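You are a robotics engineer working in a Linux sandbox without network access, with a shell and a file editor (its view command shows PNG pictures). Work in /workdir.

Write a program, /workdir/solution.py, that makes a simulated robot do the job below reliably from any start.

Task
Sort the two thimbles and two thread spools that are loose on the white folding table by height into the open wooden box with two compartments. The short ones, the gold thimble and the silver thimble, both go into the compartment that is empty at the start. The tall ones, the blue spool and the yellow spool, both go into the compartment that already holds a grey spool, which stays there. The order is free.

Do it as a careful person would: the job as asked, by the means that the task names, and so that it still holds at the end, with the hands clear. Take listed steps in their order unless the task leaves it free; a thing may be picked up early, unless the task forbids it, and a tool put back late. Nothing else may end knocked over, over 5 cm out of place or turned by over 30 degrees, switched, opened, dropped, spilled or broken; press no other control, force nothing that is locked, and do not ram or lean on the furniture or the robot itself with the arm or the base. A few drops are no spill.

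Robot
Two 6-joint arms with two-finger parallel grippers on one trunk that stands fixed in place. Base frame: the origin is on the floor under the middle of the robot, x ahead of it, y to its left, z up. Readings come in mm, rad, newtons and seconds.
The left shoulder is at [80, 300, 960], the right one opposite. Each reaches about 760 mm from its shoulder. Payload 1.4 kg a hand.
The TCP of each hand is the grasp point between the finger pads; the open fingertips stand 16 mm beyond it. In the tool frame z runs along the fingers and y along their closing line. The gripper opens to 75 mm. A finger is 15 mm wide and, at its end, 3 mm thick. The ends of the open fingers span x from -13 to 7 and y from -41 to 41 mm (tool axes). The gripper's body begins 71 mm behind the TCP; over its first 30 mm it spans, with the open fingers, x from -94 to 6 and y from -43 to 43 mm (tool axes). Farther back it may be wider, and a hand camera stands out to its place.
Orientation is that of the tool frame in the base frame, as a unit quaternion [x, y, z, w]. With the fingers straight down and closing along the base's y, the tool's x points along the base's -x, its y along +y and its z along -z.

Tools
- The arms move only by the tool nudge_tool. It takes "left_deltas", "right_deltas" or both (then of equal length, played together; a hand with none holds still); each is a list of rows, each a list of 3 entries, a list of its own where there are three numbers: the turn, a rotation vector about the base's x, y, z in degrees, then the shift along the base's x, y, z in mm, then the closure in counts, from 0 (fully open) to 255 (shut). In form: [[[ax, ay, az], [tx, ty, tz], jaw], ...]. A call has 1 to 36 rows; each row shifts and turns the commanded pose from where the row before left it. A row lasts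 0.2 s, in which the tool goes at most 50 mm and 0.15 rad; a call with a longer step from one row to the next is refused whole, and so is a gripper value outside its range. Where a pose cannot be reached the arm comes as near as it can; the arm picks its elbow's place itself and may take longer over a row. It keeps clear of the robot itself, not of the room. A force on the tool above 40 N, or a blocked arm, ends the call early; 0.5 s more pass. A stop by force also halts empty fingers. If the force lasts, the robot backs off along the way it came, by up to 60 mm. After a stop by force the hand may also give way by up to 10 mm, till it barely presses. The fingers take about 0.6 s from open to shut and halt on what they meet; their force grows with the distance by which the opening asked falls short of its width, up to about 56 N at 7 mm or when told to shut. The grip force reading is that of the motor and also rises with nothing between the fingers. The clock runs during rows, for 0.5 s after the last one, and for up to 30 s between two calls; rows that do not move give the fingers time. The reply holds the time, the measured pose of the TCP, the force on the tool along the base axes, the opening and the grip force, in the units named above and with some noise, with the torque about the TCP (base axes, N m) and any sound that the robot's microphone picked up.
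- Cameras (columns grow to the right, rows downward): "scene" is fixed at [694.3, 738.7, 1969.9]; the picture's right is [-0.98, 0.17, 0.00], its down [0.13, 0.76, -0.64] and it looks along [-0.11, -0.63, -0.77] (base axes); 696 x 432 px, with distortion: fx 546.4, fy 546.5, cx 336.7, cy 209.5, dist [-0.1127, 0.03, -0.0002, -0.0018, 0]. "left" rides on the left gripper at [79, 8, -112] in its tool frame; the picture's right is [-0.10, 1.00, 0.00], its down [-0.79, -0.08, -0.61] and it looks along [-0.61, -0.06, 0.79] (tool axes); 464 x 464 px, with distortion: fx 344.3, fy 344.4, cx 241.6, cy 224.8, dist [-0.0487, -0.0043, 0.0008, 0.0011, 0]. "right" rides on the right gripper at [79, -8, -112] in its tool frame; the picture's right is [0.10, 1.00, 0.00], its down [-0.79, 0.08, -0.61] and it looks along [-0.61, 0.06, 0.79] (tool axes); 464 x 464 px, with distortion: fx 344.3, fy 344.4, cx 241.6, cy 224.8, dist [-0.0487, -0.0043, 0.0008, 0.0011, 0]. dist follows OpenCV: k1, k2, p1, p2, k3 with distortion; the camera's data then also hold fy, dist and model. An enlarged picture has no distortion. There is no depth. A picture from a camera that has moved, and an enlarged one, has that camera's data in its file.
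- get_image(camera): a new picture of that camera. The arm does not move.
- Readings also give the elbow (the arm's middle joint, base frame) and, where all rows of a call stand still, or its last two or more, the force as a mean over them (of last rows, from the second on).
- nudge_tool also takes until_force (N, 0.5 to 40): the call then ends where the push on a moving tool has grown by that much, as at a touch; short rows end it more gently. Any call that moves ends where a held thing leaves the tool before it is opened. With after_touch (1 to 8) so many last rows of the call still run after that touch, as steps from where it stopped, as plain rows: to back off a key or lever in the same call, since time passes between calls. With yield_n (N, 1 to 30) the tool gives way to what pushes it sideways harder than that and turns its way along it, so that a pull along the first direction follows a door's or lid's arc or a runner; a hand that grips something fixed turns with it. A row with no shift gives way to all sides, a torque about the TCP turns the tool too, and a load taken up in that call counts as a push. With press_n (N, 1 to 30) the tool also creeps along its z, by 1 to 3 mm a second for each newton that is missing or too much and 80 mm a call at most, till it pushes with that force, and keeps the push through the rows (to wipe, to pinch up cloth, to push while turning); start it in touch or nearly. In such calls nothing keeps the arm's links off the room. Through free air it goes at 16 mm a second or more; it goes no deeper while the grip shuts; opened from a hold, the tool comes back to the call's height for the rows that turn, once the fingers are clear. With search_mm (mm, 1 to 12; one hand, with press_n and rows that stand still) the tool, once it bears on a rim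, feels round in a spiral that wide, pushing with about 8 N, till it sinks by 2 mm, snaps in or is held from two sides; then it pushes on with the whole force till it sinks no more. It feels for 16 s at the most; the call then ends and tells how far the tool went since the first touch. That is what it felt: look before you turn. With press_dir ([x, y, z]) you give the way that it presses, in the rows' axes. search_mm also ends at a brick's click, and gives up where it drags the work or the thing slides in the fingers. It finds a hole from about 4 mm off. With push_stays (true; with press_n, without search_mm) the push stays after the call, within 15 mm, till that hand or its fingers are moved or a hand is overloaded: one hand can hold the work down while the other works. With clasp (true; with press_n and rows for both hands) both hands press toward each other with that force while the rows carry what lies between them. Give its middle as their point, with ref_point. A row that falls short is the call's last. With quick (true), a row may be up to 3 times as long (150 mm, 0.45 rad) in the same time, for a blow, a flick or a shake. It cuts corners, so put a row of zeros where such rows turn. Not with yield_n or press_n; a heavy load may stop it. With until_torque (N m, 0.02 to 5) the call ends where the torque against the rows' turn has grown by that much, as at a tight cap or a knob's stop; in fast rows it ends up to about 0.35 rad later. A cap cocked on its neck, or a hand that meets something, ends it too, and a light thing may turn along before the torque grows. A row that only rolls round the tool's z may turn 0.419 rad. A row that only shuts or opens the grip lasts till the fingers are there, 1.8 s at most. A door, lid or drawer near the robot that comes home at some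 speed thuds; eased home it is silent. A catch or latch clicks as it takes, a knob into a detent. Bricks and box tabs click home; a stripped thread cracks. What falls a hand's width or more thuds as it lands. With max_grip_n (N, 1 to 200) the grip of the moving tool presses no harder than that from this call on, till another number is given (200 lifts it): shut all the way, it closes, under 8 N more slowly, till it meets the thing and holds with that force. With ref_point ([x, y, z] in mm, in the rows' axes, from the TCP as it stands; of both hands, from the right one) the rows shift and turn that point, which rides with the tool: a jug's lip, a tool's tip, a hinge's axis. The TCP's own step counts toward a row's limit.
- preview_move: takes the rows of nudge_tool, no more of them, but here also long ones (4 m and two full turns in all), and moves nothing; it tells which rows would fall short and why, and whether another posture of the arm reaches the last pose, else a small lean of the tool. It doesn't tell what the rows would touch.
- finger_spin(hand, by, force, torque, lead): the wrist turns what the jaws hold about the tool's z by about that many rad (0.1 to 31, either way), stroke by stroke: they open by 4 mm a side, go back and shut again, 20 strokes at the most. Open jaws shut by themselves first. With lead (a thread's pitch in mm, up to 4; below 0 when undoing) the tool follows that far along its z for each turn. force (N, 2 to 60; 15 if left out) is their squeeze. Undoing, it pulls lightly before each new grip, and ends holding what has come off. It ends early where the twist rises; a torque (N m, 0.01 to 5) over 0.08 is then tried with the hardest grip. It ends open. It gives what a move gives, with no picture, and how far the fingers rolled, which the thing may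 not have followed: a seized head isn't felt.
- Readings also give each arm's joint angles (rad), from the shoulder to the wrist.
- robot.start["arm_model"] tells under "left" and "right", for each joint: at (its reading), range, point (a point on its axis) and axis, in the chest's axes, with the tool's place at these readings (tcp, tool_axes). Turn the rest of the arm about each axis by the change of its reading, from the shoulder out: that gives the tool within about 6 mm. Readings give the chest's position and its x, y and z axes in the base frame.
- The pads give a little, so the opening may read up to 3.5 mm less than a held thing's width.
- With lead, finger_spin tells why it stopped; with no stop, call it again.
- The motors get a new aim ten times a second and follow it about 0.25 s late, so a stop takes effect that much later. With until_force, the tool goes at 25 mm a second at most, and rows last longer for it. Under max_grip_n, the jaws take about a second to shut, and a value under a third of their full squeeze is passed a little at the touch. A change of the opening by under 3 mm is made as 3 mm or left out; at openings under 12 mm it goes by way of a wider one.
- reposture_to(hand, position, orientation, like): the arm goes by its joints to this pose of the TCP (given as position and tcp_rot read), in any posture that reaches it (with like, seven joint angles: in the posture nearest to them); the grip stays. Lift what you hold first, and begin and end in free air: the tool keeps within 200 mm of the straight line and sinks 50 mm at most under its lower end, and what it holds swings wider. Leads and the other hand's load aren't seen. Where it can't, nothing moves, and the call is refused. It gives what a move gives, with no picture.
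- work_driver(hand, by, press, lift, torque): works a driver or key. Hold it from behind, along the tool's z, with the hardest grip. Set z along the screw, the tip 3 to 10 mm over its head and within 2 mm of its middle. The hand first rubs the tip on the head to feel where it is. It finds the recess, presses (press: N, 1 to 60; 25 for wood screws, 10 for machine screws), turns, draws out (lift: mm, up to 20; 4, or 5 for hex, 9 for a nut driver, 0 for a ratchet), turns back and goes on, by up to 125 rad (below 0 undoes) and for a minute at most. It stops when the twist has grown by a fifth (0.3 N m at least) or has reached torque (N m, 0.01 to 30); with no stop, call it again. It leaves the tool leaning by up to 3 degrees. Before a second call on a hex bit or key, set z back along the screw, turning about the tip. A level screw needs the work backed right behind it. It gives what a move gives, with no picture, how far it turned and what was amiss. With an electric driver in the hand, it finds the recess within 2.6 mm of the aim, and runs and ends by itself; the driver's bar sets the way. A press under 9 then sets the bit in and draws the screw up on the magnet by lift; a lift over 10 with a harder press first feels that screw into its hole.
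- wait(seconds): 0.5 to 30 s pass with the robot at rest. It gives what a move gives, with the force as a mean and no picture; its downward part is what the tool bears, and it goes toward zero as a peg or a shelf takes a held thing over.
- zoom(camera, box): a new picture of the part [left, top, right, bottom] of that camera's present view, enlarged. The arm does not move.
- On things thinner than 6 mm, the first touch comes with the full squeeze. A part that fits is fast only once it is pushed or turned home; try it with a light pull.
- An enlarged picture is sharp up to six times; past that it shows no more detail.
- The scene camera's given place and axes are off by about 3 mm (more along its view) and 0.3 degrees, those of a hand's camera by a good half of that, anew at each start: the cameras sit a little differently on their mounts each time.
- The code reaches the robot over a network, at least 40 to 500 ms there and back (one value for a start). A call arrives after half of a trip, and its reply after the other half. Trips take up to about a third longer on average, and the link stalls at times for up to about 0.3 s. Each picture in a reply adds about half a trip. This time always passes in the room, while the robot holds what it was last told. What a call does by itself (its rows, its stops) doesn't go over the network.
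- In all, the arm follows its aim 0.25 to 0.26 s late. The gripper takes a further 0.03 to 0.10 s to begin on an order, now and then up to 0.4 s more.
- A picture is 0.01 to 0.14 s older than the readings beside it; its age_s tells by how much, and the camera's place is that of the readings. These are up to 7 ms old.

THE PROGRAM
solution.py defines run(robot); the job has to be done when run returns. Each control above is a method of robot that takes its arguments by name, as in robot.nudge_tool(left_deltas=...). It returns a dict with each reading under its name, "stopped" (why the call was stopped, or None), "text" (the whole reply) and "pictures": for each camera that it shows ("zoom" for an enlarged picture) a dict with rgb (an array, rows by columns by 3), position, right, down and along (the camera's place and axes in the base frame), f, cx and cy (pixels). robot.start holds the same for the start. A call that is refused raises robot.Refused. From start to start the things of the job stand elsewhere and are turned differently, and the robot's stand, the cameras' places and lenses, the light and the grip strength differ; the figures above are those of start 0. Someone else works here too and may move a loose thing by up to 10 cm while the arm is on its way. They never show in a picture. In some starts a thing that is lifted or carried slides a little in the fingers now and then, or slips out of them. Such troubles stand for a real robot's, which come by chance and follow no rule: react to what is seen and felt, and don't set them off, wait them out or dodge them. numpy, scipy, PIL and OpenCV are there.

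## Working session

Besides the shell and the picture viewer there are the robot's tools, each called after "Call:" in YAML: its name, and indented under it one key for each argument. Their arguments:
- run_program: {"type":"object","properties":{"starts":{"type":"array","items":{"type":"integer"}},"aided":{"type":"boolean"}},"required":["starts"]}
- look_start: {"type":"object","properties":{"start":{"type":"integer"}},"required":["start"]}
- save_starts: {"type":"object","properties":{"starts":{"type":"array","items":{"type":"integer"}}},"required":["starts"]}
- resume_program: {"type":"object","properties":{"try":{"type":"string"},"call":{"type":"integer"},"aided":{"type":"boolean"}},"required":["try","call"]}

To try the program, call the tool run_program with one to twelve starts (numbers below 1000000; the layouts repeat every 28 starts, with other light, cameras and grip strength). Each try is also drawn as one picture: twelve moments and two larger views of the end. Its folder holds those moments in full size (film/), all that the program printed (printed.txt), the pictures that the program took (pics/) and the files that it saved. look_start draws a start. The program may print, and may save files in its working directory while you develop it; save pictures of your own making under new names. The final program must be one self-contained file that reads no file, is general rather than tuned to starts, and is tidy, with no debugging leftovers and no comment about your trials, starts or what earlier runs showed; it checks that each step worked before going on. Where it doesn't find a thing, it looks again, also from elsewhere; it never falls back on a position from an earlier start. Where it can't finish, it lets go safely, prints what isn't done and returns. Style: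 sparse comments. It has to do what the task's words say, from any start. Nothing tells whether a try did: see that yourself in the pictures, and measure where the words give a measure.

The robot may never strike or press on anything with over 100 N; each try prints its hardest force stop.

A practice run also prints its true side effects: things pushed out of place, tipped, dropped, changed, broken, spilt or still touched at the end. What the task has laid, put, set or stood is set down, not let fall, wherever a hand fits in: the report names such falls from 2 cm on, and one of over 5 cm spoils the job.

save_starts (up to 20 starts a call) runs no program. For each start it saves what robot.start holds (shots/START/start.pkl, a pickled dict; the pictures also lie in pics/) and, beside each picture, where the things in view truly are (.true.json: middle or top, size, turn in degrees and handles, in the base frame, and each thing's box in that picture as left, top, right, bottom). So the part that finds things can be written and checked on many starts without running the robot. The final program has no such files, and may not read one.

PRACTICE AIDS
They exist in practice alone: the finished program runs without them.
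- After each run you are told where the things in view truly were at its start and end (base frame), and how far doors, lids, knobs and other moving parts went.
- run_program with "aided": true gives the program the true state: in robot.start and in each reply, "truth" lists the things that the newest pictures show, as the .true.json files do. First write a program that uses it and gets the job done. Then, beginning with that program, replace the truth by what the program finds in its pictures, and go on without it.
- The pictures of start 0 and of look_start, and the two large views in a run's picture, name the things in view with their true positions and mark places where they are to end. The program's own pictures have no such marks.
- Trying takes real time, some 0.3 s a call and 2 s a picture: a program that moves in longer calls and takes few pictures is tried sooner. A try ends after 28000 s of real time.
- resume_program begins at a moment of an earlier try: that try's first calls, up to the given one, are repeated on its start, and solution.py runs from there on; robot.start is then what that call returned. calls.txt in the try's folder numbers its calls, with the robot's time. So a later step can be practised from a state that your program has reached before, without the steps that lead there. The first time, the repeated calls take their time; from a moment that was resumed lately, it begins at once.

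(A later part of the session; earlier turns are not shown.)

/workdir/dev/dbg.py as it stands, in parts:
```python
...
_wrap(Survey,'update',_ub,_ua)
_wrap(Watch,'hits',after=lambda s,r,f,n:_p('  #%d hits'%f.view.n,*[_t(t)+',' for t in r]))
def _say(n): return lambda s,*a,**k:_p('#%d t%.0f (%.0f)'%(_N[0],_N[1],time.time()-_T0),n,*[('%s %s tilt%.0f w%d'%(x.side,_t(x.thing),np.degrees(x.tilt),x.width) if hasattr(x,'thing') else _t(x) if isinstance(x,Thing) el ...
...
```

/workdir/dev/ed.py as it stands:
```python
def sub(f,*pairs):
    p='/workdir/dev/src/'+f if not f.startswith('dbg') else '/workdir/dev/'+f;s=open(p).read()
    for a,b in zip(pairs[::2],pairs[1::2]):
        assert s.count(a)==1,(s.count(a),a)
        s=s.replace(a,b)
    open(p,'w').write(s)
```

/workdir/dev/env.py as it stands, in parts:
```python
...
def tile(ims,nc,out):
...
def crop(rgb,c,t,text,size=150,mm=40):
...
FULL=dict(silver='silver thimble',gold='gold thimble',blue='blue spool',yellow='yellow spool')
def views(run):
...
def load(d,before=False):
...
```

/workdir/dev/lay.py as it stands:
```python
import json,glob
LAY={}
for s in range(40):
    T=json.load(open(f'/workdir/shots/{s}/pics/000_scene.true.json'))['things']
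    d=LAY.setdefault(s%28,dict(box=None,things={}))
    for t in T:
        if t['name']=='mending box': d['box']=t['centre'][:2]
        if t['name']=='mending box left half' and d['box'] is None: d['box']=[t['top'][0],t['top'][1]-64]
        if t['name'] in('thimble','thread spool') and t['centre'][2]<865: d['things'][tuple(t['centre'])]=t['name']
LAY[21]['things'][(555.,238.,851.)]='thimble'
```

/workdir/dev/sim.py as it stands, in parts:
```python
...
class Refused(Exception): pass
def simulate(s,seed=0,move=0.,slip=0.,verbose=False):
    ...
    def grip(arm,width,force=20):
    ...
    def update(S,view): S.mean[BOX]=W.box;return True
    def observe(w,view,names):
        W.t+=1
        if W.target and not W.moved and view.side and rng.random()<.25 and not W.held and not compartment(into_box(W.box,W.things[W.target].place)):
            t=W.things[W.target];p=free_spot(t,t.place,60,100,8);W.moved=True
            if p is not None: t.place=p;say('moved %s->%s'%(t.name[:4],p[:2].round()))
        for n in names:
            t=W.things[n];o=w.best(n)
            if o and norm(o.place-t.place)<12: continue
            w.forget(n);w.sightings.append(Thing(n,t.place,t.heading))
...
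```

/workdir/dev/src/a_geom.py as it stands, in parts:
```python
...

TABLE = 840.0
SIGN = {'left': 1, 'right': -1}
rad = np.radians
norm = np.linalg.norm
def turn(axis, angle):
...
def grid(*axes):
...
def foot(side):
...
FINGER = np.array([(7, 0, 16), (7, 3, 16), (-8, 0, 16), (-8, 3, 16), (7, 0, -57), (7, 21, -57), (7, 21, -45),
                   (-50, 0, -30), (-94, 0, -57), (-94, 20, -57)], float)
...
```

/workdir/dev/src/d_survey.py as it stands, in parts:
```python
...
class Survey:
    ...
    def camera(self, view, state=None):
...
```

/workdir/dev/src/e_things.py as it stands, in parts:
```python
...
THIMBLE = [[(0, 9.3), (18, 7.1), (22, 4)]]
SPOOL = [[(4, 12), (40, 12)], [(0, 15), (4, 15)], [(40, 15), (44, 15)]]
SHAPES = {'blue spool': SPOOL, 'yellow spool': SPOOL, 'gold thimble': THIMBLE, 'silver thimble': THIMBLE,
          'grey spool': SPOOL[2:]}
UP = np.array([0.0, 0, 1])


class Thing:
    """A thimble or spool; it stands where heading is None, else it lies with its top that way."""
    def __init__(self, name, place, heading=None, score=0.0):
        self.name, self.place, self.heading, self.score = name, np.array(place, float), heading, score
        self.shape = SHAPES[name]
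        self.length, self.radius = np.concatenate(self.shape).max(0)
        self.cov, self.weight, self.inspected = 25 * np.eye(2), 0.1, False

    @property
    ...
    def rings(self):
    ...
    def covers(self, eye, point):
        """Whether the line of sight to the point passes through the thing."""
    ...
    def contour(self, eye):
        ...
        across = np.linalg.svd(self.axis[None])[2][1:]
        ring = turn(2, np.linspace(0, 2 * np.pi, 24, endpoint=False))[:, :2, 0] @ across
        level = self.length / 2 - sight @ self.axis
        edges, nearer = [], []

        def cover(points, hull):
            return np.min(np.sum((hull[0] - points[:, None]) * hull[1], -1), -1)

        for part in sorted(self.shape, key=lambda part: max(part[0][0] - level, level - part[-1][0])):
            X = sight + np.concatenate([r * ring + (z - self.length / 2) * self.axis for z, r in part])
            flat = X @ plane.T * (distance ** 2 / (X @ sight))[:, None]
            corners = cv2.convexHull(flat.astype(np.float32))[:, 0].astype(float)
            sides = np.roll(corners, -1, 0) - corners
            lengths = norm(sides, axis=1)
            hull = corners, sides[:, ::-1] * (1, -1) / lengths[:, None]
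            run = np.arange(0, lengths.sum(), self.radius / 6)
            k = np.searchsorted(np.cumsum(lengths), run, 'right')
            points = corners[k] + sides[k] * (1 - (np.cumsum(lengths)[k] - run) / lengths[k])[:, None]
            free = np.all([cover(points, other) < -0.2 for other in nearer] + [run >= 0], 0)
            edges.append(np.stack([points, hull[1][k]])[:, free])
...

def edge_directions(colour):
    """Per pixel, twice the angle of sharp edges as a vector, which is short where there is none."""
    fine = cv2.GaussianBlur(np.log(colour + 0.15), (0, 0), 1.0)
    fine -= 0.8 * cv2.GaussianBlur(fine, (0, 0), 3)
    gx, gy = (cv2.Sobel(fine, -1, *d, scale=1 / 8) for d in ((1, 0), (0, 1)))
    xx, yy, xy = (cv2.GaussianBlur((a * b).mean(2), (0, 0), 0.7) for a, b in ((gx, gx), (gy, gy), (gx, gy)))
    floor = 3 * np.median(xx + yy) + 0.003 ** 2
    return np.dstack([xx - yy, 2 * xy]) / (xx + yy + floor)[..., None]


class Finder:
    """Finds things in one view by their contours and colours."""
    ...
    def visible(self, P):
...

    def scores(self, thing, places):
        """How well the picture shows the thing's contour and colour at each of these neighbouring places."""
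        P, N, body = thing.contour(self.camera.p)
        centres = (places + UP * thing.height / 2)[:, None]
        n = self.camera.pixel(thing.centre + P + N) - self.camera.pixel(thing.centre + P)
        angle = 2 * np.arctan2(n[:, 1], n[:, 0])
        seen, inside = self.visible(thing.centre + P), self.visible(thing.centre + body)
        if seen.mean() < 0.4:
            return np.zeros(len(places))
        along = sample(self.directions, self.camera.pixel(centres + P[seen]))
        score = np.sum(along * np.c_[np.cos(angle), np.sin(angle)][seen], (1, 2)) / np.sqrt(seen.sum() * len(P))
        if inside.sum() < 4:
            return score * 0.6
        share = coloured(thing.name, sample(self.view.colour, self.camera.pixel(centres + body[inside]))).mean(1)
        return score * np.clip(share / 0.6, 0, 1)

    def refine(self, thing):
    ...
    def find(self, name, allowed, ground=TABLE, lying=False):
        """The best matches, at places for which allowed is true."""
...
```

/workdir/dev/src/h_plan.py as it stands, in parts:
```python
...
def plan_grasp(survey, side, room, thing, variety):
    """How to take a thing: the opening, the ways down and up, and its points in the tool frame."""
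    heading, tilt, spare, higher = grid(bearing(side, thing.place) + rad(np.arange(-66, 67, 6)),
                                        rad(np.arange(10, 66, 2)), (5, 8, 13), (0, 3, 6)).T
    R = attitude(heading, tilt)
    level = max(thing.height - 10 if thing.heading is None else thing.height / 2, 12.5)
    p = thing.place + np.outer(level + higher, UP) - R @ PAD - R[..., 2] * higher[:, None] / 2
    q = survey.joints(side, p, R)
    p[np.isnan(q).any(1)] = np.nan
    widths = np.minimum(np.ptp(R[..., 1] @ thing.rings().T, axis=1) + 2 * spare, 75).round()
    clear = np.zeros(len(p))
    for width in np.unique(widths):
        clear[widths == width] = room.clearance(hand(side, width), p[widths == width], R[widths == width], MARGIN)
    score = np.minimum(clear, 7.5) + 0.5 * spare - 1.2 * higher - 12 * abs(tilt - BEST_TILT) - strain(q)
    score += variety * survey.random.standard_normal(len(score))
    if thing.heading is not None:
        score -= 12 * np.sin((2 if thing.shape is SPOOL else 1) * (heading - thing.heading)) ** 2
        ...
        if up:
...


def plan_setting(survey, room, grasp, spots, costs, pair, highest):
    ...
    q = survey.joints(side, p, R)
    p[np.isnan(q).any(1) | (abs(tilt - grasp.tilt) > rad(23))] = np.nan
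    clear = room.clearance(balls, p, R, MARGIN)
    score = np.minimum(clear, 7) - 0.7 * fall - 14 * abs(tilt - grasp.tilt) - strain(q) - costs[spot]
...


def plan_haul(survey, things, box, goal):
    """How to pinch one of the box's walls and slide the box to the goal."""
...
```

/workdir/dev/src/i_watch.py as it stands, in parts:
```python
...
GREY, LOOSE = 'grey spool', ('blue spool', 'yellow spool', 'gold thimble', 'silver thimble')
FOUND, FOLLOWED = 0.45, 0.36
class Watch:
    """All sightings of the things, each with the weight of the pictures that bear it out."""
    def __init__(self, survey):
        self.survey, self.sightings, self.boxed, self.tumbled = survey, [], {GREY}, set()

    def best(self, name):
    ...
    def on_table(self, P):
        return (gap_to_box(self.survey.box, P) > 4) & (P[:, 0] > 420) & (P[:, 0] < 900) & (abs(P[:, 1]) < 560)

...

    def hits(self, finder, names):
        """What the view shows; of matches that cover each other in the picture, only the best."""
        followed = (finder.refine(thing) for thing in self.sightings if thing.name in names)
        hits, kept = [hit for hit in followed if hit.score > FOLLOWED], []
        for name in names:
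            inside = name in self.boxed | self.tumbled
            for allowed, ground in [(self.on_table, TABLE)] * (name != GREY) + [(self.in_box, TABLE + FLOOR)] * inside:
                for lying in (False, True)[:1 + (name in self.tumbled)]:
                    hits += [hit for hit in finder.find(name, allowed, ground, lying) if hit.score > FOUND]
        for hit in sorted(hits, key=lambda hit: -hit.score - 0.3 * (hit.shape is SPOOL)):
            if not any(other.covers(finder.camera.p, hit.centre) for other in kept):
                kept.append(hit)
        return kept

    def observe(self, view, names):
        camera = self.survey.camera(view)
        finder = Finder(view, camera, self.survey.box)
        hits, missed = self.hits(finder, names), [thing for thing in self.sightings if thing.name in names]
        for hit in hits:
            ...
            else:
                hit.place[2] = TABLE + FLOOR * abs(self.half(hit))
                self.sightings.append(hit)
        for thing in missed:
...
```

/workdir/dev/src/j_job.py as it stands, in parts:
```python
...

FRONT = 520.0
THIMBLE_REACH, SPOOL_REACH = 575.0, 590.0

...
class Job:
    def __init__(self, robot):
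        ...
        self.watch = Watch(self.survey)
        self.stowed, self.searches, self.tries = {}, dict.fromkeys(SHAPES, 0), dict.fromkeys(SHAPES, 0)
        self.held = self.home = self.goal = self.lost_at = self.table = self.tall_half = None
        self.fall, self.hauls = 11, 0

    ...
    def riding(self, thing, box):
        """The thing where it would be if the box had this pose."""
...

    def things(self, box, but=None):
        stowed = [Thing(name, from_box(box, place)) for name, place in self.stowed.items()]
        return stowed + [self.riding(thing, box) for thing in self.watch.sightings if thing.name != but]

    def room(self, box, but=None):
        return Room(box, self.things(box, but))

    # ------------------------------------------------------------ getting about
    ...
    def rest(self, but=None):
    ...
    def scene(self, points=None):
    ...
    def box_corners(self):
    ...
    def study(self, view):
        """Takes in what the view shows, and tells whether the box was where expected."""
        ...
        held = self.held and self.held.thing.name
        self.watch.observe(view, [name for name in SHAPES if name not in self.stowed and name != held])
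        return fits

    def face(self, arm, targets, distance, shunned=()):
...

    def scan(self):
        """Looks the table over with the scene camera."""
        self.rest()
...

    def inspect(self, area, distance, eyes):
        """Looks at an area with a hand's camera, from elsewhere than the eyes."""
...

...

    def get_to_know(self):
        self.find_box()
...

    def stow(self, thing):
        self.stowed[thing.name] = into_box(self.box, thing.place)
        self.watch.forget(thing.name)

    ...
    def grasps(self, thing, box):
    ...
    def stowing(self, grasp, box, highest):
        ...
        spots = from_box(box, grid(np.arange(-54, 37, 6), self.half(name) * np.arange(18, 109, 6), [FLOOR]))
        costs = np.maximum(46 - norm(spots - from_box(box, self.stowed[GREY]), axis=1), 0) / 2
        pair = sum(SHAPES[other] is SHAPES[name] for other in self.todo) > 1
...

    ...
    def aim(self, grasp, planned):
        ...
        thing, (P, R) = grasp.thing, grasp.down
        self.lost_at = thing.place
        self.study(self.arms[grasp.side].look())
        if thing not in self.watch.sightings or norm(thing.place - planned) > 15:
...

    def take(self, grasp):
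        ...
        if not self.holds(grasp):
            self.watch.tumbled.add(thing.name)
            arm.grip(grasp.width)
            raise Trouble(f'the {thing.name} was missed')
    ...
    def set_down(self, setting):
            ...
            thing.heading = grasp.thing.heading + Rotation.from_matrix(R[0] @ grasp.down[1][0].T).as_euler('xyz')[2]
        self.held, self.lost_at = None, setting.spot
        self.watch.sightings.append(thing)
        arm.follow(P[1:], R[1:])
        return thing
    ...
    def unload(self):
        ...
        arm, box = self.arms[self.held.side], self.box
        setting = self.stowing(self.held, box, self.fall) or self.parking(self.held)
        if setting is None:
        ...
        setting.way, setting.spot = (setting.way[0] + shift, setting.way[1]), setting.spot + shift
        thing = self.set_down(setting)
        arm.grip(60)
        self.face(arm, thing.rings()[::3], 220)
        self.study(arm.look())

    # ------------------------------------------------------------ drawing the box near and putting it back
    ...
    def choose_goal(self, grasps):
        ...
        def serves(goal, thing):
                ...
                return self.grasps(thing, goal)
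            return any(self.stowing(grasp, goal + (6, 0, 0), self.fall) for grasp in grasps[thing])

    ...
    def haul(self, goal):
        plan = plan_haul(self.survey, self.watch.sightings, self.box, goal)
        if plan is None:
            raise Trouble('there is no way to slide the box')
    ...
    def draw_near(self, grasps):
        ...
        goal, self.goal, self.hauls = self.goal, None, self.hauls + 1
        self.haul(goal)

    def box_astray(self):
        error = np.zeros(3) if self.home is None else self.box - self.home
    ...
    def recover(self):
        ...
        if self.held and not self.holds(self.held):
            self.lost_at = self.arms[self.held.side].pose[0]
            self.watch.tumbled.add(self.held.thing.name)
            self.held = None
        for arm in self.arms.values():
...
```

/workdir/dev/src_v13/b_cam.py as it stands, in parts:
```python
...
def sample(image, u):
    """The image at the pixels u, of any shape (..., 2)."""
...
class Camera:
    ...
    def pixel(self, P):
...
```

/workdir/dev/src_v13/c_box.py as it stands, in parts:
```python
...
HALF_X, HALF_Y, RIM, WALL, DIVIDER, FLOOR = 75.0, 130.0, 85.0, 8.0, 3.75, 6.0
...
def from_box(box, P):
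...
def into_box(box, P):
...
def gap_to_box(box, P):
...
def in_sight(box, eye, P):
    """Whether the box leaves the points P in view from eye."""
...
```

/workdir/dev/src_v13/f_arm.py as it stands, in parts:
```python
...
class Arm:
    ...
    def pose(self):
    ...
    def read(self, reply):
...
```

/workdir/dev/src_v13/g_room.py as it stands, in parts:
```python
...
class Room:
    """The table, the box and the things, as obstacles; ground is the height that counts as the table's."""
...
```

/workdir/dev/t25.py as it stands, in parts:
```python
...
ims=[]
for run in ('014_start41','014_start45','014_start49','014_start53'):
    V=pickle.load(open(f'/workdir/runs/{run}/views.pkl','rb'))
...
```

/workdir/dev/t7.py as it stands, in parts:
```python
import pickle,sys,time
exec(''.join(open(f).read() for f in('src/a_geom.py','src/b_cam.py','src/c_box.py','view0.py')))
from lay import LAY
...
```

View /workdir/dev/m0.png

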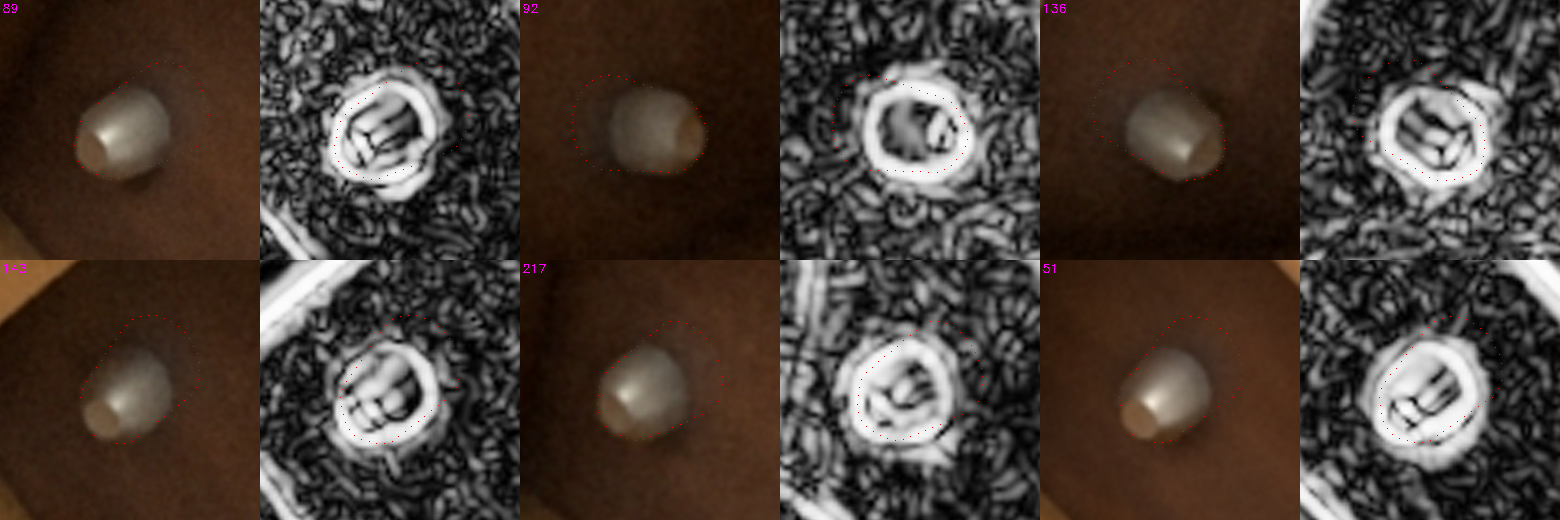

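```bash
cd /workdir/dev; python - <<'E'
from ed import sub
sub('e_things.py','''        self.cov, self.weight, self.inspected = 25 * np.eye(2), 0.1, False
''','''        self.sunk = LINING * (place[2] > TABLE + FLOOR / 2)
        self.cov, self.weight, self.inspected = 25 * np.eye(2), 0.1, False
''','''            flat = X @ plane.T *''','''            X[:, 2] = np.maximum(X[:, 2], self.place[2] + self.sunk - eye[2])
            flat = X @ plane.T *''',
'''UP = np.array([0.0, 0, 1])
''','''UP = np.array([0.0, 0, 1])
LINING = 6.0  # How much of a thing's foot the box's lining hides.
''')
E
python - <<'E'
from env import *
import env
for run,n,name,u,hd in (('014_start45',89,'silver',(366,95),None),('014_start45',92,'silver',(107,145),None),('014_start45',136,'silver',(86,143),None),('014_start45',143,'silver',(280,56),None),('014_start45',217,'silver',(234,85),None),('014_start49',51,'silver',(305,77),None),('014_start45',143,'gold',(347,95),1),('014_start45',217,'gold',(291,92),1),('014_start45',207,'blue',(97,93),1),('014_start45',237,'blue',(70,133),1),('014_start45',237,'yellow',(75,55),None)):
    V=views(run);S,v=load(V[n]);c=S.camera(v);F=Finder(v,c,S.box);W=Watch(S);out=[]
    for env.LINING in (0,3,4,5,6,7,8):
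        h=F.find(FULL[name],W.in_box,846.,bool(hd));out.append(h[0].score if h else 0)
    print(n,name,np.array(out),h and h[0].place)
E
```

```text
89 silver [0.45 0.47 0.49 0.54 0.61 0.59 0.71] [674.71  53.63 844.42]
92 silver [0.39 0.5  0.57 0.63 0.66 0.67 0.75] [671.51  54.3  845.13]
136 silver [0.38 0.42 0.43 0.5  0.54 0.59 0.66] [671.05  53.68 845.  ]
143 silver [0.32 0.41 0.42 0.5  0.5  0.55 0.59] [674.7   54.78 845.39]
217 silver [0.45 0.52 0.56 0.59 0.62 0.65 0.71] [652.61  54.82 845.39]
51 silver [0.39 0.49 0.46 0.51 0.59 0.7  0.73] [692.12 168.68 845.85]
143 gold [0.48 0.52 0.51 0.48 0.49 0.53 0.55] [640.78 101.12 845.21]
217 gold [0.46 0.46 0.45 0.46 0.46 0.46 0.56] [619.4  101.26 845.81]
207 blue [0.62 0.66 0.67 0.68 0.69 0.69 0.71] [671.23 -67.53 844.89]
237 blue [0.58 0.59 0.62 0.63 0.62 0.64 0.66] [669.61 -67.72 846.22]
237 yellow [0.59 0.58 0.59 0.59 0.6  0.62 0.64] [621.48 -42.32 848.07]
```

```bash
cd /workdir/dev; python - <<'E'
from env import *
import env
ims=[]
for run,n,name,u,hd in (('014_start45',89,'silver',(366,95),None),('014_start45',92,'silver',(107,145),None),('014_start45',143,'silver',(280,56),None),('014_start49',51,'silver',(305,77),None),('014_start45',143,'gold',(347,95),1),('014_start45',217,'gold',(291,92),1),('014_start45',207,'blue',(97,93),1),('014_start45',237,'blue',(70,133),1),('014_start45',237,'yellow',(75,55),None)):
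    V=views(run);S,v=load(V[n]);c=S.camera(v);F=Finder(v,c,S.box);W=Watch(S);out=[]
    for env.LINING in (8,9,10,11,12,14):
        h=F.find(FULL[name],W.in_box,846.,bool(hd));out.append(h[0].score if h else 0)
        if env.LINING==10: ims.append(crop(np.uint8(255*(v.rgb/255.)**.6),c,h[0],str(n),260,h[0].length*.9))
    print(n,name,np.array(out),h and h[0].place)
tile(ims,5,'m0.png')
E
```

```text
89 silver [0.71 0.74 0.75 0.72 0.66 0.57] [668.42  55.37 845.96]
92 silver [0.75 0.78 0.8  0.8  0.79 0.67] [666.8   56.42 846.43]
143 silver [0.59 0.65 0.65 0.63 0.6  0.48] [669.31  53.47 845.76]
51 silver [0.73 0.73 0.74 0.72 0.64 0.62] [687.3  166.28 845.84]
143 gold [0.55 0.68 0.68 0.64 0.61 0.51] [638.27  98.1  845.72]
217 gold [0.56 0.52 0.55 0.59 0.61 0.54] [618.16 105.63 845.36]
207 blue [0.71 0.72 0.73 0.73 0.69 0.61] [667.64 -68.69 847.47]
237 blue [0.66 0.69 0.68 0.69 0.65 0.61] [668.43 -67.86 846.95]
237 yellow [0.64 0.65 0.64 0.6  0.59 0.65] [620.65 -42.71 848.83]
```

View /workdir/dev/m0.png

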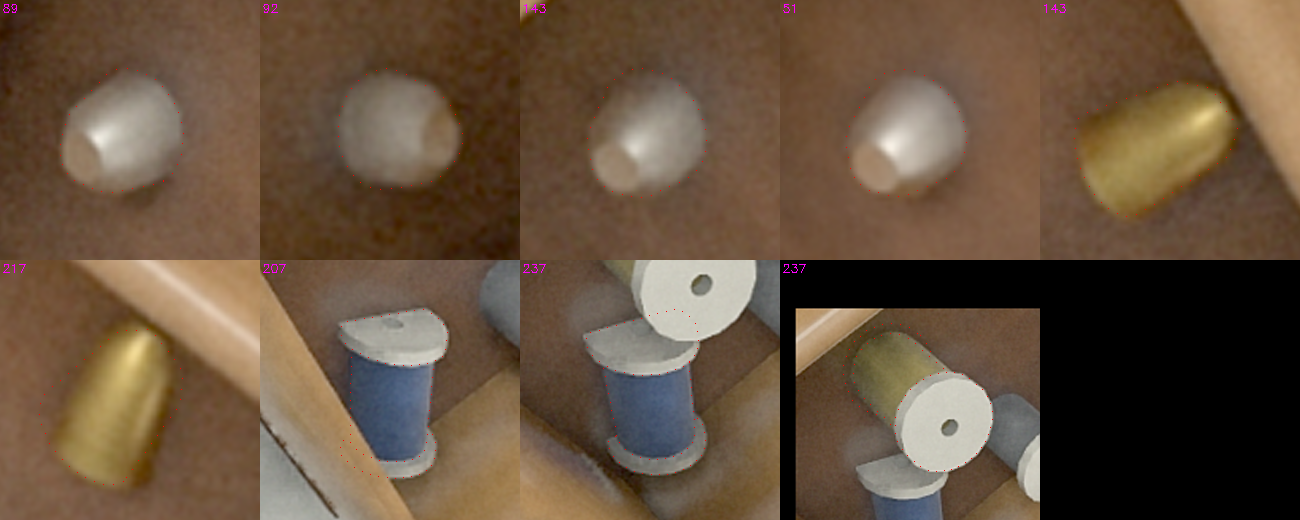

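```bash
cd /workdir/dev; cat src/*.py > ../solution.py; cat >> ../solution.py <<'E'


def run(robot):
    np.set_printoptions(precision=1, suppress=True)
    def go(tag, d, jaw, n=1):
        r = robot.nudge_tool(left_deltas=[[[0, 0, 0], d, jaw]] * n + [[[0, 0, 0], [0, 0, 0], jaw]] * 3)
        print(tag, np.array(r['left_position']), np.array(r['left_ft_force']), round(r['left_grip_width'], 1))
    go('open', [0, 0, 0], 160)
    go('up', [0, 0, 8], 160, 4)
    go('aside', [-2, 6, 0], 160, 4)
    for k in range(9):
        go('down', [0, 0, -3], 160, 2)
    go('up', [0, 0, 8], 160, 4)
E
```

```text
(no output)
```

Call:
resume_program:
  try: "014_start49"
  call: 46

```text
start 49: the program ran to its end; ended at 153 s after 13 calls; force stops 0; side effects: mending box was pushed out of place; picture: runs/016_start49/film.png
truly, at the start (base frame, mm): thimble middle [709.0, 370.0, 851.0], turned -132.0 degrees; thread spool middle [506.0, 30.0, 862.0], turned -93.0 degrees; thimble middle [555.0, 238.0, 851.0], turned 141.0 degrees; thread spool middle [657.0, -81.0, 862.0], turned 61.0 degrees; pillow slip middle [717.0, -320.0, 841.0], its own corners [[901.0, -459.0, 841.0], [903.0, -196.0, 841.0], [541.0, -187.0, 841.0], [538.0, -450.0, 843.0]], 100% lying open; folding table odd sock drawer middle [685.0, -450.0, 734.0], slid to 0.0 (shut 0.0, open 320.0); bandanna middle [635.0, 492.0, 841.0], its own corners [[743.0, 397.0, 841.0], [732.0, 594.0, 841.0], [534.0, 583.0, 841.0], [545.0, 386.0, 841.0]], 100% lying open; washcloth middle [636.0, 732.0, 843.0], its own corners [[747.0, 618.0, 843.0], [752.0, 836.0, 843.0], [533.0, 842.0, 843.0], [527.0, 624.0, 844.0]], 100% lying open; folding table clothespin drawer middle [685.0, 550.0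, 734.0], slid to 0.0 (shut 0.0, open 320.0)
truly, at the end (base frame, mm): thimble middle [709.0, 370.0, 851.0], turned -132.0 degrees; thread spool middle [506.0, 30.0, 862.0], turned -93.0 degrees; mending box middle [671.0, 120.0, 882.0], turned -88.0 degrees; mending box left lid middle [753.0, 188.0, 1002.0], turned to 93.7 degrees (shut 0.0, open 94.0); folding table mending drawer middle [685.0, 50.0, 734.0], slid to 0.0 (shut 0.0, open 320.0); mending box right lid middle [757.0, 56.0, 1002.0], turned to 93.7 degrees (shut 0.0, open 94.0); bandanna middle [635.0, 492.0, 841.0], its own corners [[743.0, 397.0, 841.0], [732.0, 594.0, 841.0], [534.0, 583.0, 841.0], [545.0, 386.0, 841.0]], 100% lying open; lint roller middle [1058.0, 250.0, 866.0], turned -90.0 degrees; folding table clothespin drawer middle [685.0, 550.0, 734.0], slid to 0.0 (shut 0.0, open 320.0); dust cloth middle [1015.0, -48.0, 841.0], its own corners [[1104.0, -141.0, 841.0], [1109.0, 36.0, 841.0], [932.0, 43.0, 844.0], [926.0, -134.0, 841.0]], 100% lying open
truly, parts that move: folding table odd sock drawer slides from 0 (shut) to 320 (open) mm: 0 at the start, 0 to 0 on the way, 0 at the end; folding table clothespin drawer slides from 0 (shut) to 320 (open) mm: 0 at the start, 0 to 0 on the way, 0 at the end; mending box left lid turns from 0 (shut) to 94 (open) degrees: 93.6 at the start, 93.6 to 93.7 on the way, 93.7 at the end; folding table mending drawer slides from 0 (shut) to 320 (open) mm: 0 at the start, 0 to 0 on the way, 0 at the end; mending box right lid turns from 0 (shut) to 94 (open) degrees: 93.6 at the start, 93.6 to 93.7 on the way, 93.7 at the end
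open [681.8 164.6 878.3] [-0.5  0.1 -0.5] 28.4
up [680.2 164.9 902.2] [-8.2  2.8 -0.5] 28.4
aside [669.7 187.8 887.6] [ 7.8 -2.6  0.7] 28.4
down [669.1 188.1 881.5] [ 8.8 -1.8  1.3] 28.4
down [670.1 187.8 878.6] [10.8 -2.3  1.3] 28.4
down [671.2 187.7 878.1] [ 6.6 -2.2  1.2] 28.4
down [672.1 187.3 877.7] [ 4.  -0.6  2.8] 28.4
down [674.4 187.  877.4] [ 6.3 -1.5  4.4] 28.4
down [675.5 186.7 877.2] [ 2.8 -0.7  3.7] 28.4
down [677.3 186.4 876.8] [ 5.2 -1.3  5.2] 28.4
down [679.2 185.9 876.6] [ 4.6 -1.7  6.8] 28.4
down [681.9 185.3 876.1] [ 2.7 -1.5  6.4] 28.4
up [671.5 187.6 879. ] [-8.6  1.7  0. ] 28.4
```

```bash
cd /workdir/dev; python - <<'E'
from ed import sub
sub('e_things.py','''LINING = 6.0  # How much of a thing's foot the box's lining hides.
''','''LINING = 10.0  # Things sink into the box's lining by this much; fingertips don't.
''','''        for part in sorted(self.shape, key=lambda part: max(part[0][0] - level, level - part[-1][0])):
''','''        for part in sorted(self.shape, key=lambda part: max(part[0][0] - level, level - part[-1][0])):
            if self.heading is None and part[-1][0] < self.sunk:
                continue
''','''def edge_directions(colour):''','''def bare(colour):
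    """Whether the colour is that of the table's top."""
    colour = np.log(colour + 0.04)
    return (np.ptp(colour, axis=-1) < 0.09) & (colour.mean(-1) > -0.7)


def edge_directions(colour):''')
sub('a_geom.py','TABLE = 840.0\n','''TABLE, FRONT = 840.0, 520.0  # The table's height, and how far off its front edge may be.
''')
sub('h_plan.py','''rad(np.arange(10, 66, 2)), (5, 8, 13), (0, 3, 6)).T''','''rad(np.arange(10, 66, 2)), (5, 8, 13), thing.height * np.array([0, 0.07, 0.14])).T''',
'''    level = max(thing.height - 10 if thing.heading is None else thing.height / 2, 12.5)''','''    level = max(thing.height - 10, 15) if thing.heading is None else max(thing.height / 2, 12.5)''',
'''    p[np.isnan(q).any(1) | (abs(tilt - grasp.tilt) > rad(23))] = np.nan
''','''    tips = p[:, 2] + (R[:, 2] @ FINGER.T).min(1) - spots[spot, 2] - LINING * (spots[spot, 2] > TABLE)
    p[np.isnan(q).any(1) | (abs(tilt - grasp.tilt) > rad(21)) | (tips < -1.5)] = np.nan
''')
sub('i_watch.py','''(P[:, 0] > 420)''','''(P[:, 0] > FRONT - 50)''',
'''    def hits(self, finder, names):
        """What the view shows; of matches that cover each other in the picture, only the best."""
        followed = (finder.refine(thing) for thing in self.sightings if thing.name in names)
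        hits, kept = [hit for hit in followed if hit.score > FOLLOWED], []
        for name in names:
            inside = name in self.boxed | self.tumbled
            for allowed, ground in [(self.on_table, TABLE)] * (name != GREY) + [(self.in_box, TABLE + FLOOR)] * inside:
                for lying in (False, True)[:1 + (name in self.tumbled)]:
                    hits += [hit for hit in finder.find(name, allowed, ground, lying) if hit.score > FOUND]
        for hit in sorted(hits, key=lambda hit: -hit.score - 0.3 * (hit.shape is SPOOL)):
            if not any(other.covers(finder.camera.p, hit.centre) for other in kept):
                kept.append(hit)
        return kept

    def observe(self, view, names):''','''    def matches(self, finder, name):
        fallen = name in self.boxed | self.tumbled
        if fallen or name == GREY:
            for lying in (False, True)[:1 + fallen]:
                yield from finder.find(name, self.in_box, TABLE + FLOOR, lying)
        if name != GREY:
            for lying in (False, True)[:1 + (name in self.tumbled)]:
                found = finder.find(name, self.on_table, TABLE, lying)
                yield from (hit for hit in found if hit.place[0] > FRONT + 10 or finder.bare_around(hit) > 0.4)

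    def hits(self, finder, names, stowed):
        """What the view shows; of matches that cover each other in the picture, only the best."""
        eye, kept = finder.camera.p, []
        followed = (finder.refine(thing) for thing in self.sightings if thing.name in names)
        hits = [hit for hit in followed if hit.score > FOLLOWED]
        hits += [hit for name in names for hit in self.matches(finder, name) if hit.score > FOUND]
        for hit in sorted(hits, key=lambda hit: -hit.score - 0.3 * (hit.shape is SPOOL)):
            rivals = [other for other in stowed if hit.shape is THIMBLE or norm(hit.place - other.place) < 20]
            if not any(other.covers(eye, hit.centre) for other in kept + rivals):
                kept.append(hit)
        return kept

    def observe(self, view, names, stowed=()):''',
'self.hits(finder, names), [','self.hits(finder, names, stowed), [',
'self.survey, self.sightings, self.boxed, self.tumbled = survey, [], {GREY}, set()','self.survey, self.sightings, self.boxed, self.tumbled = survey, [], set(), set()',
'''                hit.place[2] = TABLE + FLOOR * abs(self.half(hit))
''','''                hit.place[2] = TABLE + FLOOR * (hit.sunk > 0)
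''')
sub('e_things.py','''    def scores(self, thing, places):''','''    def bare_around(self, thing):
        ring = thing.place + 1.8 * thing.spread * turn(2, np.linspace(0, 2 * np.pi, 24, endpoint=False))[..., 0]
        seen = ring[self.visible(ring)]
        return bare(sample(self.view.colour, self.camera.pixel(seen))).mean() if len(seen) else 0

    def scores(self, thing, places):''')
s=open('src/j_job.py').read()
a=s.index("    def inspect(self, area");b=s.index("    def get_to_know(self):")
s=s[:a]+'''    def inspect(self, area, distance, eyes, arm=None):
        """Looks at an area with a hand's camera, from elsewhere than the eyes."""
        arm = arm or min(self.arms.values(), key=lambda arm: norm(area.mean(0) - foot(arm.side)))
        self.face(arm, area, distance, eyes)
        view = arm.look()
        eyes.append(view.camera.p)
        self.study(view)

    def box_floor(self, half):
        return from_box(self.box, grid((-45, 0, 45), half * np.array([25, 65, 105]), [20]))

    def search(self, name, lost_at=None):
        """Yields ever further looks that may show a lost thing, the likeliest first."""
        eyes = []
        for _ in range(3):
            yield self.scan_box
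            if name != GREY:
                yield self.scan
                self.watch.tumbled.add(name)
            areas = [self.box_floor(half) for half in (1, -1)]
            for x, y in grid((560, 720), (-260, -60, 140, 340)) if name != GREY else ():
                patch = grid((x - 70, x, x + 70), (y - 90, y, y + 90), [TABLE + 10])
                areas.append(patch[gap_to_box(self.box, patch) > 10])
            areas = [area for area in areas if len(area) > 2]
            if lost_at is not None:
                areas.sort(key=lambda area: norm(area.mean(0) - lost_at))
            for area in areas:
                yield functools.partial(self.inspect, area, 270, eyes)

    def lose(self, name, place):
        self.watch.tumbled.add(name)
        self.searches[name] = self.search(name, place)

    def find(self, name):
        while not self.watch.best(name):
            look = next(self.searches[name], None)
            if look is None:
                break
            look()
        return self.watch.best(name)

    def litter(self, P):
        """Where the scene picture shows something other than bare table."""
        camera = self.survey.camera(self.table)
        seen = in_sight(self.box, camera.p, P) & (gap_to_box(self.box, P) > 10)
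        return seen & ~bare(sample(self.table.colour, camera.pixel(P)))

'''+s[b:]
open('src/j_job.py','w').write(s)
sub('j_job.py','FRONT = 520.0\n','',
'''        self.stowed, self.searches, self.tries = {}, dict.fromkeys(SHAPES, 0), dict.fromkeys(SHAPES, 0)
        self.held = self.home = self.goal = self.lost_at = self.table = self.tall_half = None
        self.fall, self.hauls = 11, 0''','''        self.searches = {name: self.search(name) for name in SHAPES}
        self.stowed, self.tries = {}, dict.fromkeys(SHAPES, 0)
        self.held = self.home = self.goal = self.table = self.tall_half = None
        self.fall, self.hauls = 6, 0''',
'''    def things(self, box, but=None):
        stowed = [Thing(name, from_box(box, place)) for name, place in self.stowed.items()]
        return stowed + [self.riding(thing, box) for thing in self.watch.sightings if thing.name != but]

    def room(self, box, but=None):
        return Room(box, self.things(box, but))
''','''    def contents(self, box):
        return [Thing(name, from_box(box, place), heading) for name, (place, heading) in self.stowed.items()]

    def room(self, box, but=None):
        loose = [self.riding(thing, box) for thing in self.watch.sightings if thing.name != but]
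        return Room(box, self.contents(box) + loose)
''',
'''        self.watch.observe(view, [name for name in SHAPES if name not in self.stowed and name != held])
''','''        names = [name for name in SHAPES if name not in self.stowed and name != held]
        self.watch.observe(view, names, self.contents(self.box))
''',
'''    def scan(self):
''','''    def scan_box(self):
        self.rest()
        return self.study(self.scene(self.box_corners()))

    def scan(self):
''',
'self.stowed[thing.name] = into_box(self.box, thing.place)','self.stowed[thing.name] = into_box(self.box, thing.place), thing.heading',
'self.stowed[GREY])','self.stowed[GREY][0])',
'''        self.lost_at = thing.place
''','',
'''            self.watch.tumbled.add(thing.name)
            arm.grip(grasp.width)''','''            self.lose(thing.name, thing.place)
            arm.grip(grasp.width)''',
'''        self.held, self.lost_at = None, setting.spot
        self.watch.sightings.append(thing)
''','''        self.held, self.searches[thing.name] = None, self.search(thing.name, thing.place)
        self.watch.sightings.append(thing)
''',
'self.stowing(self.held, box, self.fall) or','self.stowing(self.held, box, self.fall + 5) or',
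'''        thing = self.set_down(setting)
        arm.grip(60)
        self.face(arm, thing.rings()[::3], 220)
        self.study(arm.look())
''','''        self.confirm(arm, self.set_down(setting))

    def confirm(self, arm, thing):
        """Looks where a thing that was let go inside its compartment has come to rest."""
        half, eyes, seen = self.half(thing.name), [], []
        arm.grip(60)
        for area in (thing.rings()[::3], self.box_floor(half), self.box_floor(half)):
            self.inspect(area, 220, eyes, arm)
            seen = [it for it in self.watch.sightings if it.name == thing.name and self.watch.half(it) == half]
            if any(it.weight > 0.1 for it in seen):
                break
        self.stow(max(seen, key=lambda it: it.weight, default=thing))
''',
'''        plan = plan_haul(self.survey, self.watch.sightings, self.box, goal)
        if plan is None:''','''        plans = (plan_haul(self.survey, self.watch.sightings, self.box, goal + lag * (goal - self.box))
                 for lag in (0.05, 0))
        plan = next(filter(None, plans), None)
        if plan is None:''',
'''        self.haul(goal)
''','''        self.haul(goal)
        self.fall = max(self.fall, 11)
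''',
'''            return any(self.stowing(grasp, goal + (6, 0, 0), self.fall) for grasp in grasps[thing])''','''            return any(self.stowing(grasp, goal + (5, 0, 0), self.fall) for grasp in grasps[thing])''',
'''            self.lost_at = self.arms[self.held.side].pose[0]
            self.watch.tumbled.add(self.held.thing.name)
''','''            self.lose(self.held.thing.name, self.arms[self.held.side].pose[0])
''')
sub('dbg.py','lambda s,r,f,n:','lambda s,r,f,n,st:')
E
sed -i 's/def observe(w,view,names):/def observe(w,view,names,st=()):/; s/if o and norm(o.place-t.place)<12: continue/if o and norm(o.place-t.place)<12: o.weight=1;continue/' sim.py
cat > t26.py <<'E'
from env import *
# every hit with all names tumbled; shows those that are not near a known place
for run,step in (('014_start45',2),('014_start49',1),('014_start41',2)):
    V=views(run);out=[]
    for n in list(V)[4::step]:
        S,v=load(V[n]);W=Watch(S);W.tumbled={'silver thimble','gold thimble'};F=Finder(v,S.camera(v),S.box)
        H=W.hits(F,LOOSE,[Thing(GREY,from_box(S.box,np.array([33,-41,6.])))])
        out+=['%d:%s%s%s%.0f'%(n,h.name[0],tuple(h.place[:2].round().astype(int).tolist()),'L' if h.heading is not None else '',100*h.score) for h in H if h.shape is THIMBLE]
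    print(run,' '.join(out).replace(', ',','),flush=True)
E
export OMP_NUM_THREADS=1 OPENBLAS_NUM_THREADS=1; (timeout 570 python t26.py > a.txt 2>&1 &  timeout 570 python sim.py 'range(28)' > b.txt 2>&1; wait); cat a.txt; cut -c1-230 b.txt
```

```text
014_start45 13:s(512,91)L47 16:s(588,213)L81 21:s(590,219)76 66:g(731,336)91 66:s(589,217)81 72:g(731,337)91 72:s(665,204)76 92:s(670,55)80 104:s(670,55)63 108:g(730,336)92 115:g(731,336)96 136:s(670,54)69 136:g(638,101)L48 139:s(582,-247)46 139:s(544,-210)45 141:s(669,50)L62 146:g(504,-228)L47 161:s(707,-167)L49 191:s(647,56)73 191:s(568,-238)L51 207:s(659,-57)L61 217:s(651,56)78 217:g(618,103)L55 217:s(662,-64)48 242:s(654,-63)L49 247:g(617,106)L72 247:g(618,-42)L49 253:s(662,-52)L56 269:s(665,-52)59 269:s(670,-29)57 274:g(618,104)L75 285:g(618,105)L72 295:g(618,105)L68 306:s(660,-50)46 311:g(617,104)L72 316:s(673,-26)L52
014_start49 13:g(711,369)47 15:s(523,-13)L60 16:s(555,238)77 16:g(711,367)L66 16:s(526,-6)L58 17:g(711,367)L93 17:s(555,238)82 32:s(554,238)69 32:s(526,-8)L56 35:g(711,374)91 35:s(551,240)L61 38:g(710,374)89 38:s(555,240)57 51:s(691,167)74 51:g(709,375)60 53:s(688,164)77 53:s(523,-12)L56 54:s(524,-14)L58 55:s(688,164)81 55:g(709,369)L66 55:s(524,-13)L59 56:g(709,369)L93 56:s(687,164)80 62:g(711,374)96 64:g(711,373)94 77:s(689,158)81 77:g(676,187)58 79:s(689,156)81 79:s(526,-8)L58 80:s(526,-7)L59 81:s(689,156)82 81:s(526,-7)L57 82:s(689,156)86 84:s(688,157)74 84:g(676,187)66 90:s(713,-86)49 114:s(689,156)87 114:s(575,-165)L50 122:g(659,56)L46 122:s(677,38)L46 136:s(767,133)75 136:s(753,-6)L54 136:g(741,14)L50
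014_start41 16:g(761,291)91 16:s(652,186)L71 26:g(764,294)93 26:s(649,188)63 26:s(662,38)L52 42:g(687,-112)L53 57:g(763,292)94 82:g(690,322)89 87:g(692,320)94 87:s(653,393)71 93:g(690,322)87 93:s(713,-101)L47 105:g(692,321)96 128:s(699,218)87 128:g(682,190)L55 133:s(719,-107)51 173:s(696,218)86 173:g(675,189)70 173:s(682,-64)L56 186:s(706,222)L58
0 OK cpu17 t303 L:silv park[605 230] f1 l0 R:blue park[ 575 -340] f1 l0 haul[610 -51] L:silv in f6 l0 L:gold in f7 l4 R:blue in f1 l0 R:yell in f5 l16 haul[750 -31]
1 OK cpu20 t288 R:blue park[ 635 -220] f1 l0 R:yell park[ 680 -175] f1 l0 haul[630   8] L:silv in f6 l0 L:gold in f7 l4 R:blue in f7 l4 R:yell in f2 l4 haul[700  48]
2 OK cpu17 t297 L:gold park[590 215] f1 l0 R:blue park[ 680 -205] f1 l0 haul[630   3] L:silv in f6 l0 L:gold in f7 l4 R:yell in f4 l12 R:blue in f2 l4 haul[700   3]
3 OK cpu30 t385 L:silv park[575 200] f1 l0 R:blue park[ 545 -130] f1 l0 haul[657  20] L:silv in f7 l4 L:gold in f6 l0 R:blue in f2 l4 haul[652  48] haul[632  50] R:yell in f16 l18 haul[767  50]
4 OK cpu17 t327 L:silv park[695 305] f1 l0 R:blue park[ 560 -310] f1 l0 haul[634 -10] L:gold in f7 l4 L:silv in f7 l4 R:blue in f1 l0 R:yell in f6 l18 haul[744  50]
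5 OK cpu26 t239 haul[630  71] L:silv in f6 l0 L:gold in f6 l0 L:blue in f4 l12 R:yell in f2 l2 haul[700  91]
6 OK cpu12 t274 R:blue park[ 560 -295] f1 l0 haul[627 -20] L:silv in f7 l4 L:gold in f6 l0 R:blue in f1 l0 R:yell in f15 l14 haul[707  50]
7 OK cpu7 t230 L:silv in f7 l4 L:gold in f7 l4 haul[648 140] L:blue in f2 l4 L:yell in f3 l6 haul[668 100]
8 OK cpu4 t161 L:silv in f6 l0 L:gold in f7 l4 L:blue in f4 l12 L:yell in f2 l2
9 OK cpu17 t225 L:silv in f7 l4 L:gold in f6 l0 haul[632  50] L:blue in f5 l16 R:yell in f1 l0 haul[662  50]
10 OK cpu17 t259 L:blue park[695 320] f1 l0 haul[630  48] L:silv in f6 l0 L:gold in f7 l4 L:yell in f7 l4 L:blue in f2 l4 haul[700   8]
11 OK cpu4 t161 L:silv in f6 l0 L:gold in f7 l4 L:blue in f4 l12 L:yell in f2 l2
12 OK cpu19 t315 L:silv park[695 230] f1 l0 R:blue park[ 680 -205] f1 l0 haul[620  13] L:gold in f6 l0 L:silv in f7 l4 R:yell in f3 l6 R:blue in f8 l8 haul[700  13]
13 OK cpu25 t304 L:silv park[650 380] f1 l0 L:blue park[560 230] f1 l0 haul[637  60] L:silv in f6 l0 L:gold in f8 l12 L:blue in f4 l12 R:yell in f1 l0 haul[777 100]
14 OK cpu11 t233 R:blue in f11 l20 R:yell in f8 l8 haul[630 -22] L:silv in f7 l4 L:gold in f7 l4 haul[700 -32]
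15 OK cpu16 t256 L:silv in f7 l8 L:gold in f7 l4 haul[600 105] L:blue in f3 l8 R:yell in f1 l2 haul[700 105]
16 OK cpu10 t225 L:silv in f7 l4 L:gold in f6 l0 haul[616  30] L:blue in f5 l16 R:yell in f1 l0 haul[646  50]
17 OK cpu24 t300 L:silv park[560 425] f1 l0 L:blue park[620 395] f1 l0 haul[610 100] L:silv in f6 l0 L:gold in f7 l4 L:blue in f1 l0 R:yell in f6 l20 haul[750 150]
18 OK cpu11 t297 R:blue park[ 575 -175] f1 l0 haul[629   0] L:silv in f6 l0 L:gold in f7 l4 R:blue in f1 l0 R:yell in f6 l18 haul[779   0]
19 OK cpu7 t228 L:silv in f7 l4 L:gold in f7 l4 haul[622   0] R:blue in f1 l0 R:yell in f3 l8 haul[642   0]
20 OK cpu8 t216 haul[670 138] L:silv in f6 l0 L:gold in f6 l0 L:blue in f4 l12 L:yell in f2 l4 haul[700 138]
21 OK cpu7 t235 haul[670 140] L:silv in f6 l0 L:gold in f7 l4 L:blue in f4 l12 L:yell in f5 l16 haul[760 100]
22 OK cpu9 t271 L:gold park[575 305] f1 l0 haul[670 140] L:silv in f6 l0 L:gold in f6 l0 L:blue in f4 l12 L:yell in f6 l18 haul[780  50]
23 OK cpu19 t258 R:blue park[ 575 -175] f1 l0 haul[630   5] L:silv in f6 l0 L:gold in f7 l4 R:blue in f4 l12 R:yell in f2 l4 haul[700  45]
24 OK cpu11 t275 R:blue park[ 680 -250] f1 l0 haul[630   0] L:silv in f6 l2 L:gold in f7 l4 R:yell in f4 l12 R:blue in f3 l8 haul[690   0]
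25 OK cpu8 t271 L:gold park[680 410] f1 l0 haul[692 230] L:silv in f7 l4 L:gold in f6 l0 L:blue in f3 l8 L:yell in f6 l20 haul[802 150]
26 OK cpu7 t224 L:silv in f6 l0 L:gold in f6 l0 haul[621  50] L:blue in f4 l12 R:yell in f1 l0 haul[641  50]
27 OK cpu4 t166 L:silv in f6 l0 L:gold in f7 l4 L:blue in f4 l12 L:yell in f4 l12
```

```bash
cd /workdir/dev; ls; wc -l src/*.py; cat mk.sh; cat brief.sh
```

```text
a.txt
b.txt
base.py
brief.sh
c1.py
cal.pkl
cloths.pkl
coll.py
dbg.py
ed.py
env.py
kin.py
lay.py
lin.pkl
m0.png
mk.sh
mont.py
o16.pkl
p1.py
sim.py
src
src_v13
t1.py
t10.py
t11.py
t12.py
t13.py
t14.py
t15.py
t16.py
t17.py
t18.py
t19.py
t2.py
t20.py
t21.py
t22.py
t23.py
t24.py
t25.py
t26.py
t3.py
t4.py
t5.py
t6.py
t7.py
t8.py
t9.py
view0.py
views1.pkl
vis.py
   94 src/a_geom.py
   41 src/b_cam.py
  116 src/c_box.py
  135 src/d_survey.py
  194 src/e_things.py
   87 src/f_arm.py
   56 src/g_room.py
  140 src/h_plan.py
   82 src/i_watch.py
  488 src/j_job.py
 1433 total
cd /workdir/dev; cat src/*.py dbg.py > ../solution.py; python -m py_compile ../solution.py
grep -vE "follow err|hits|fit |grip [1-9]" /workdir/runs/$1/log.txt | sed 's/np.float64//g;s/array//g' | cut -c1-130
```

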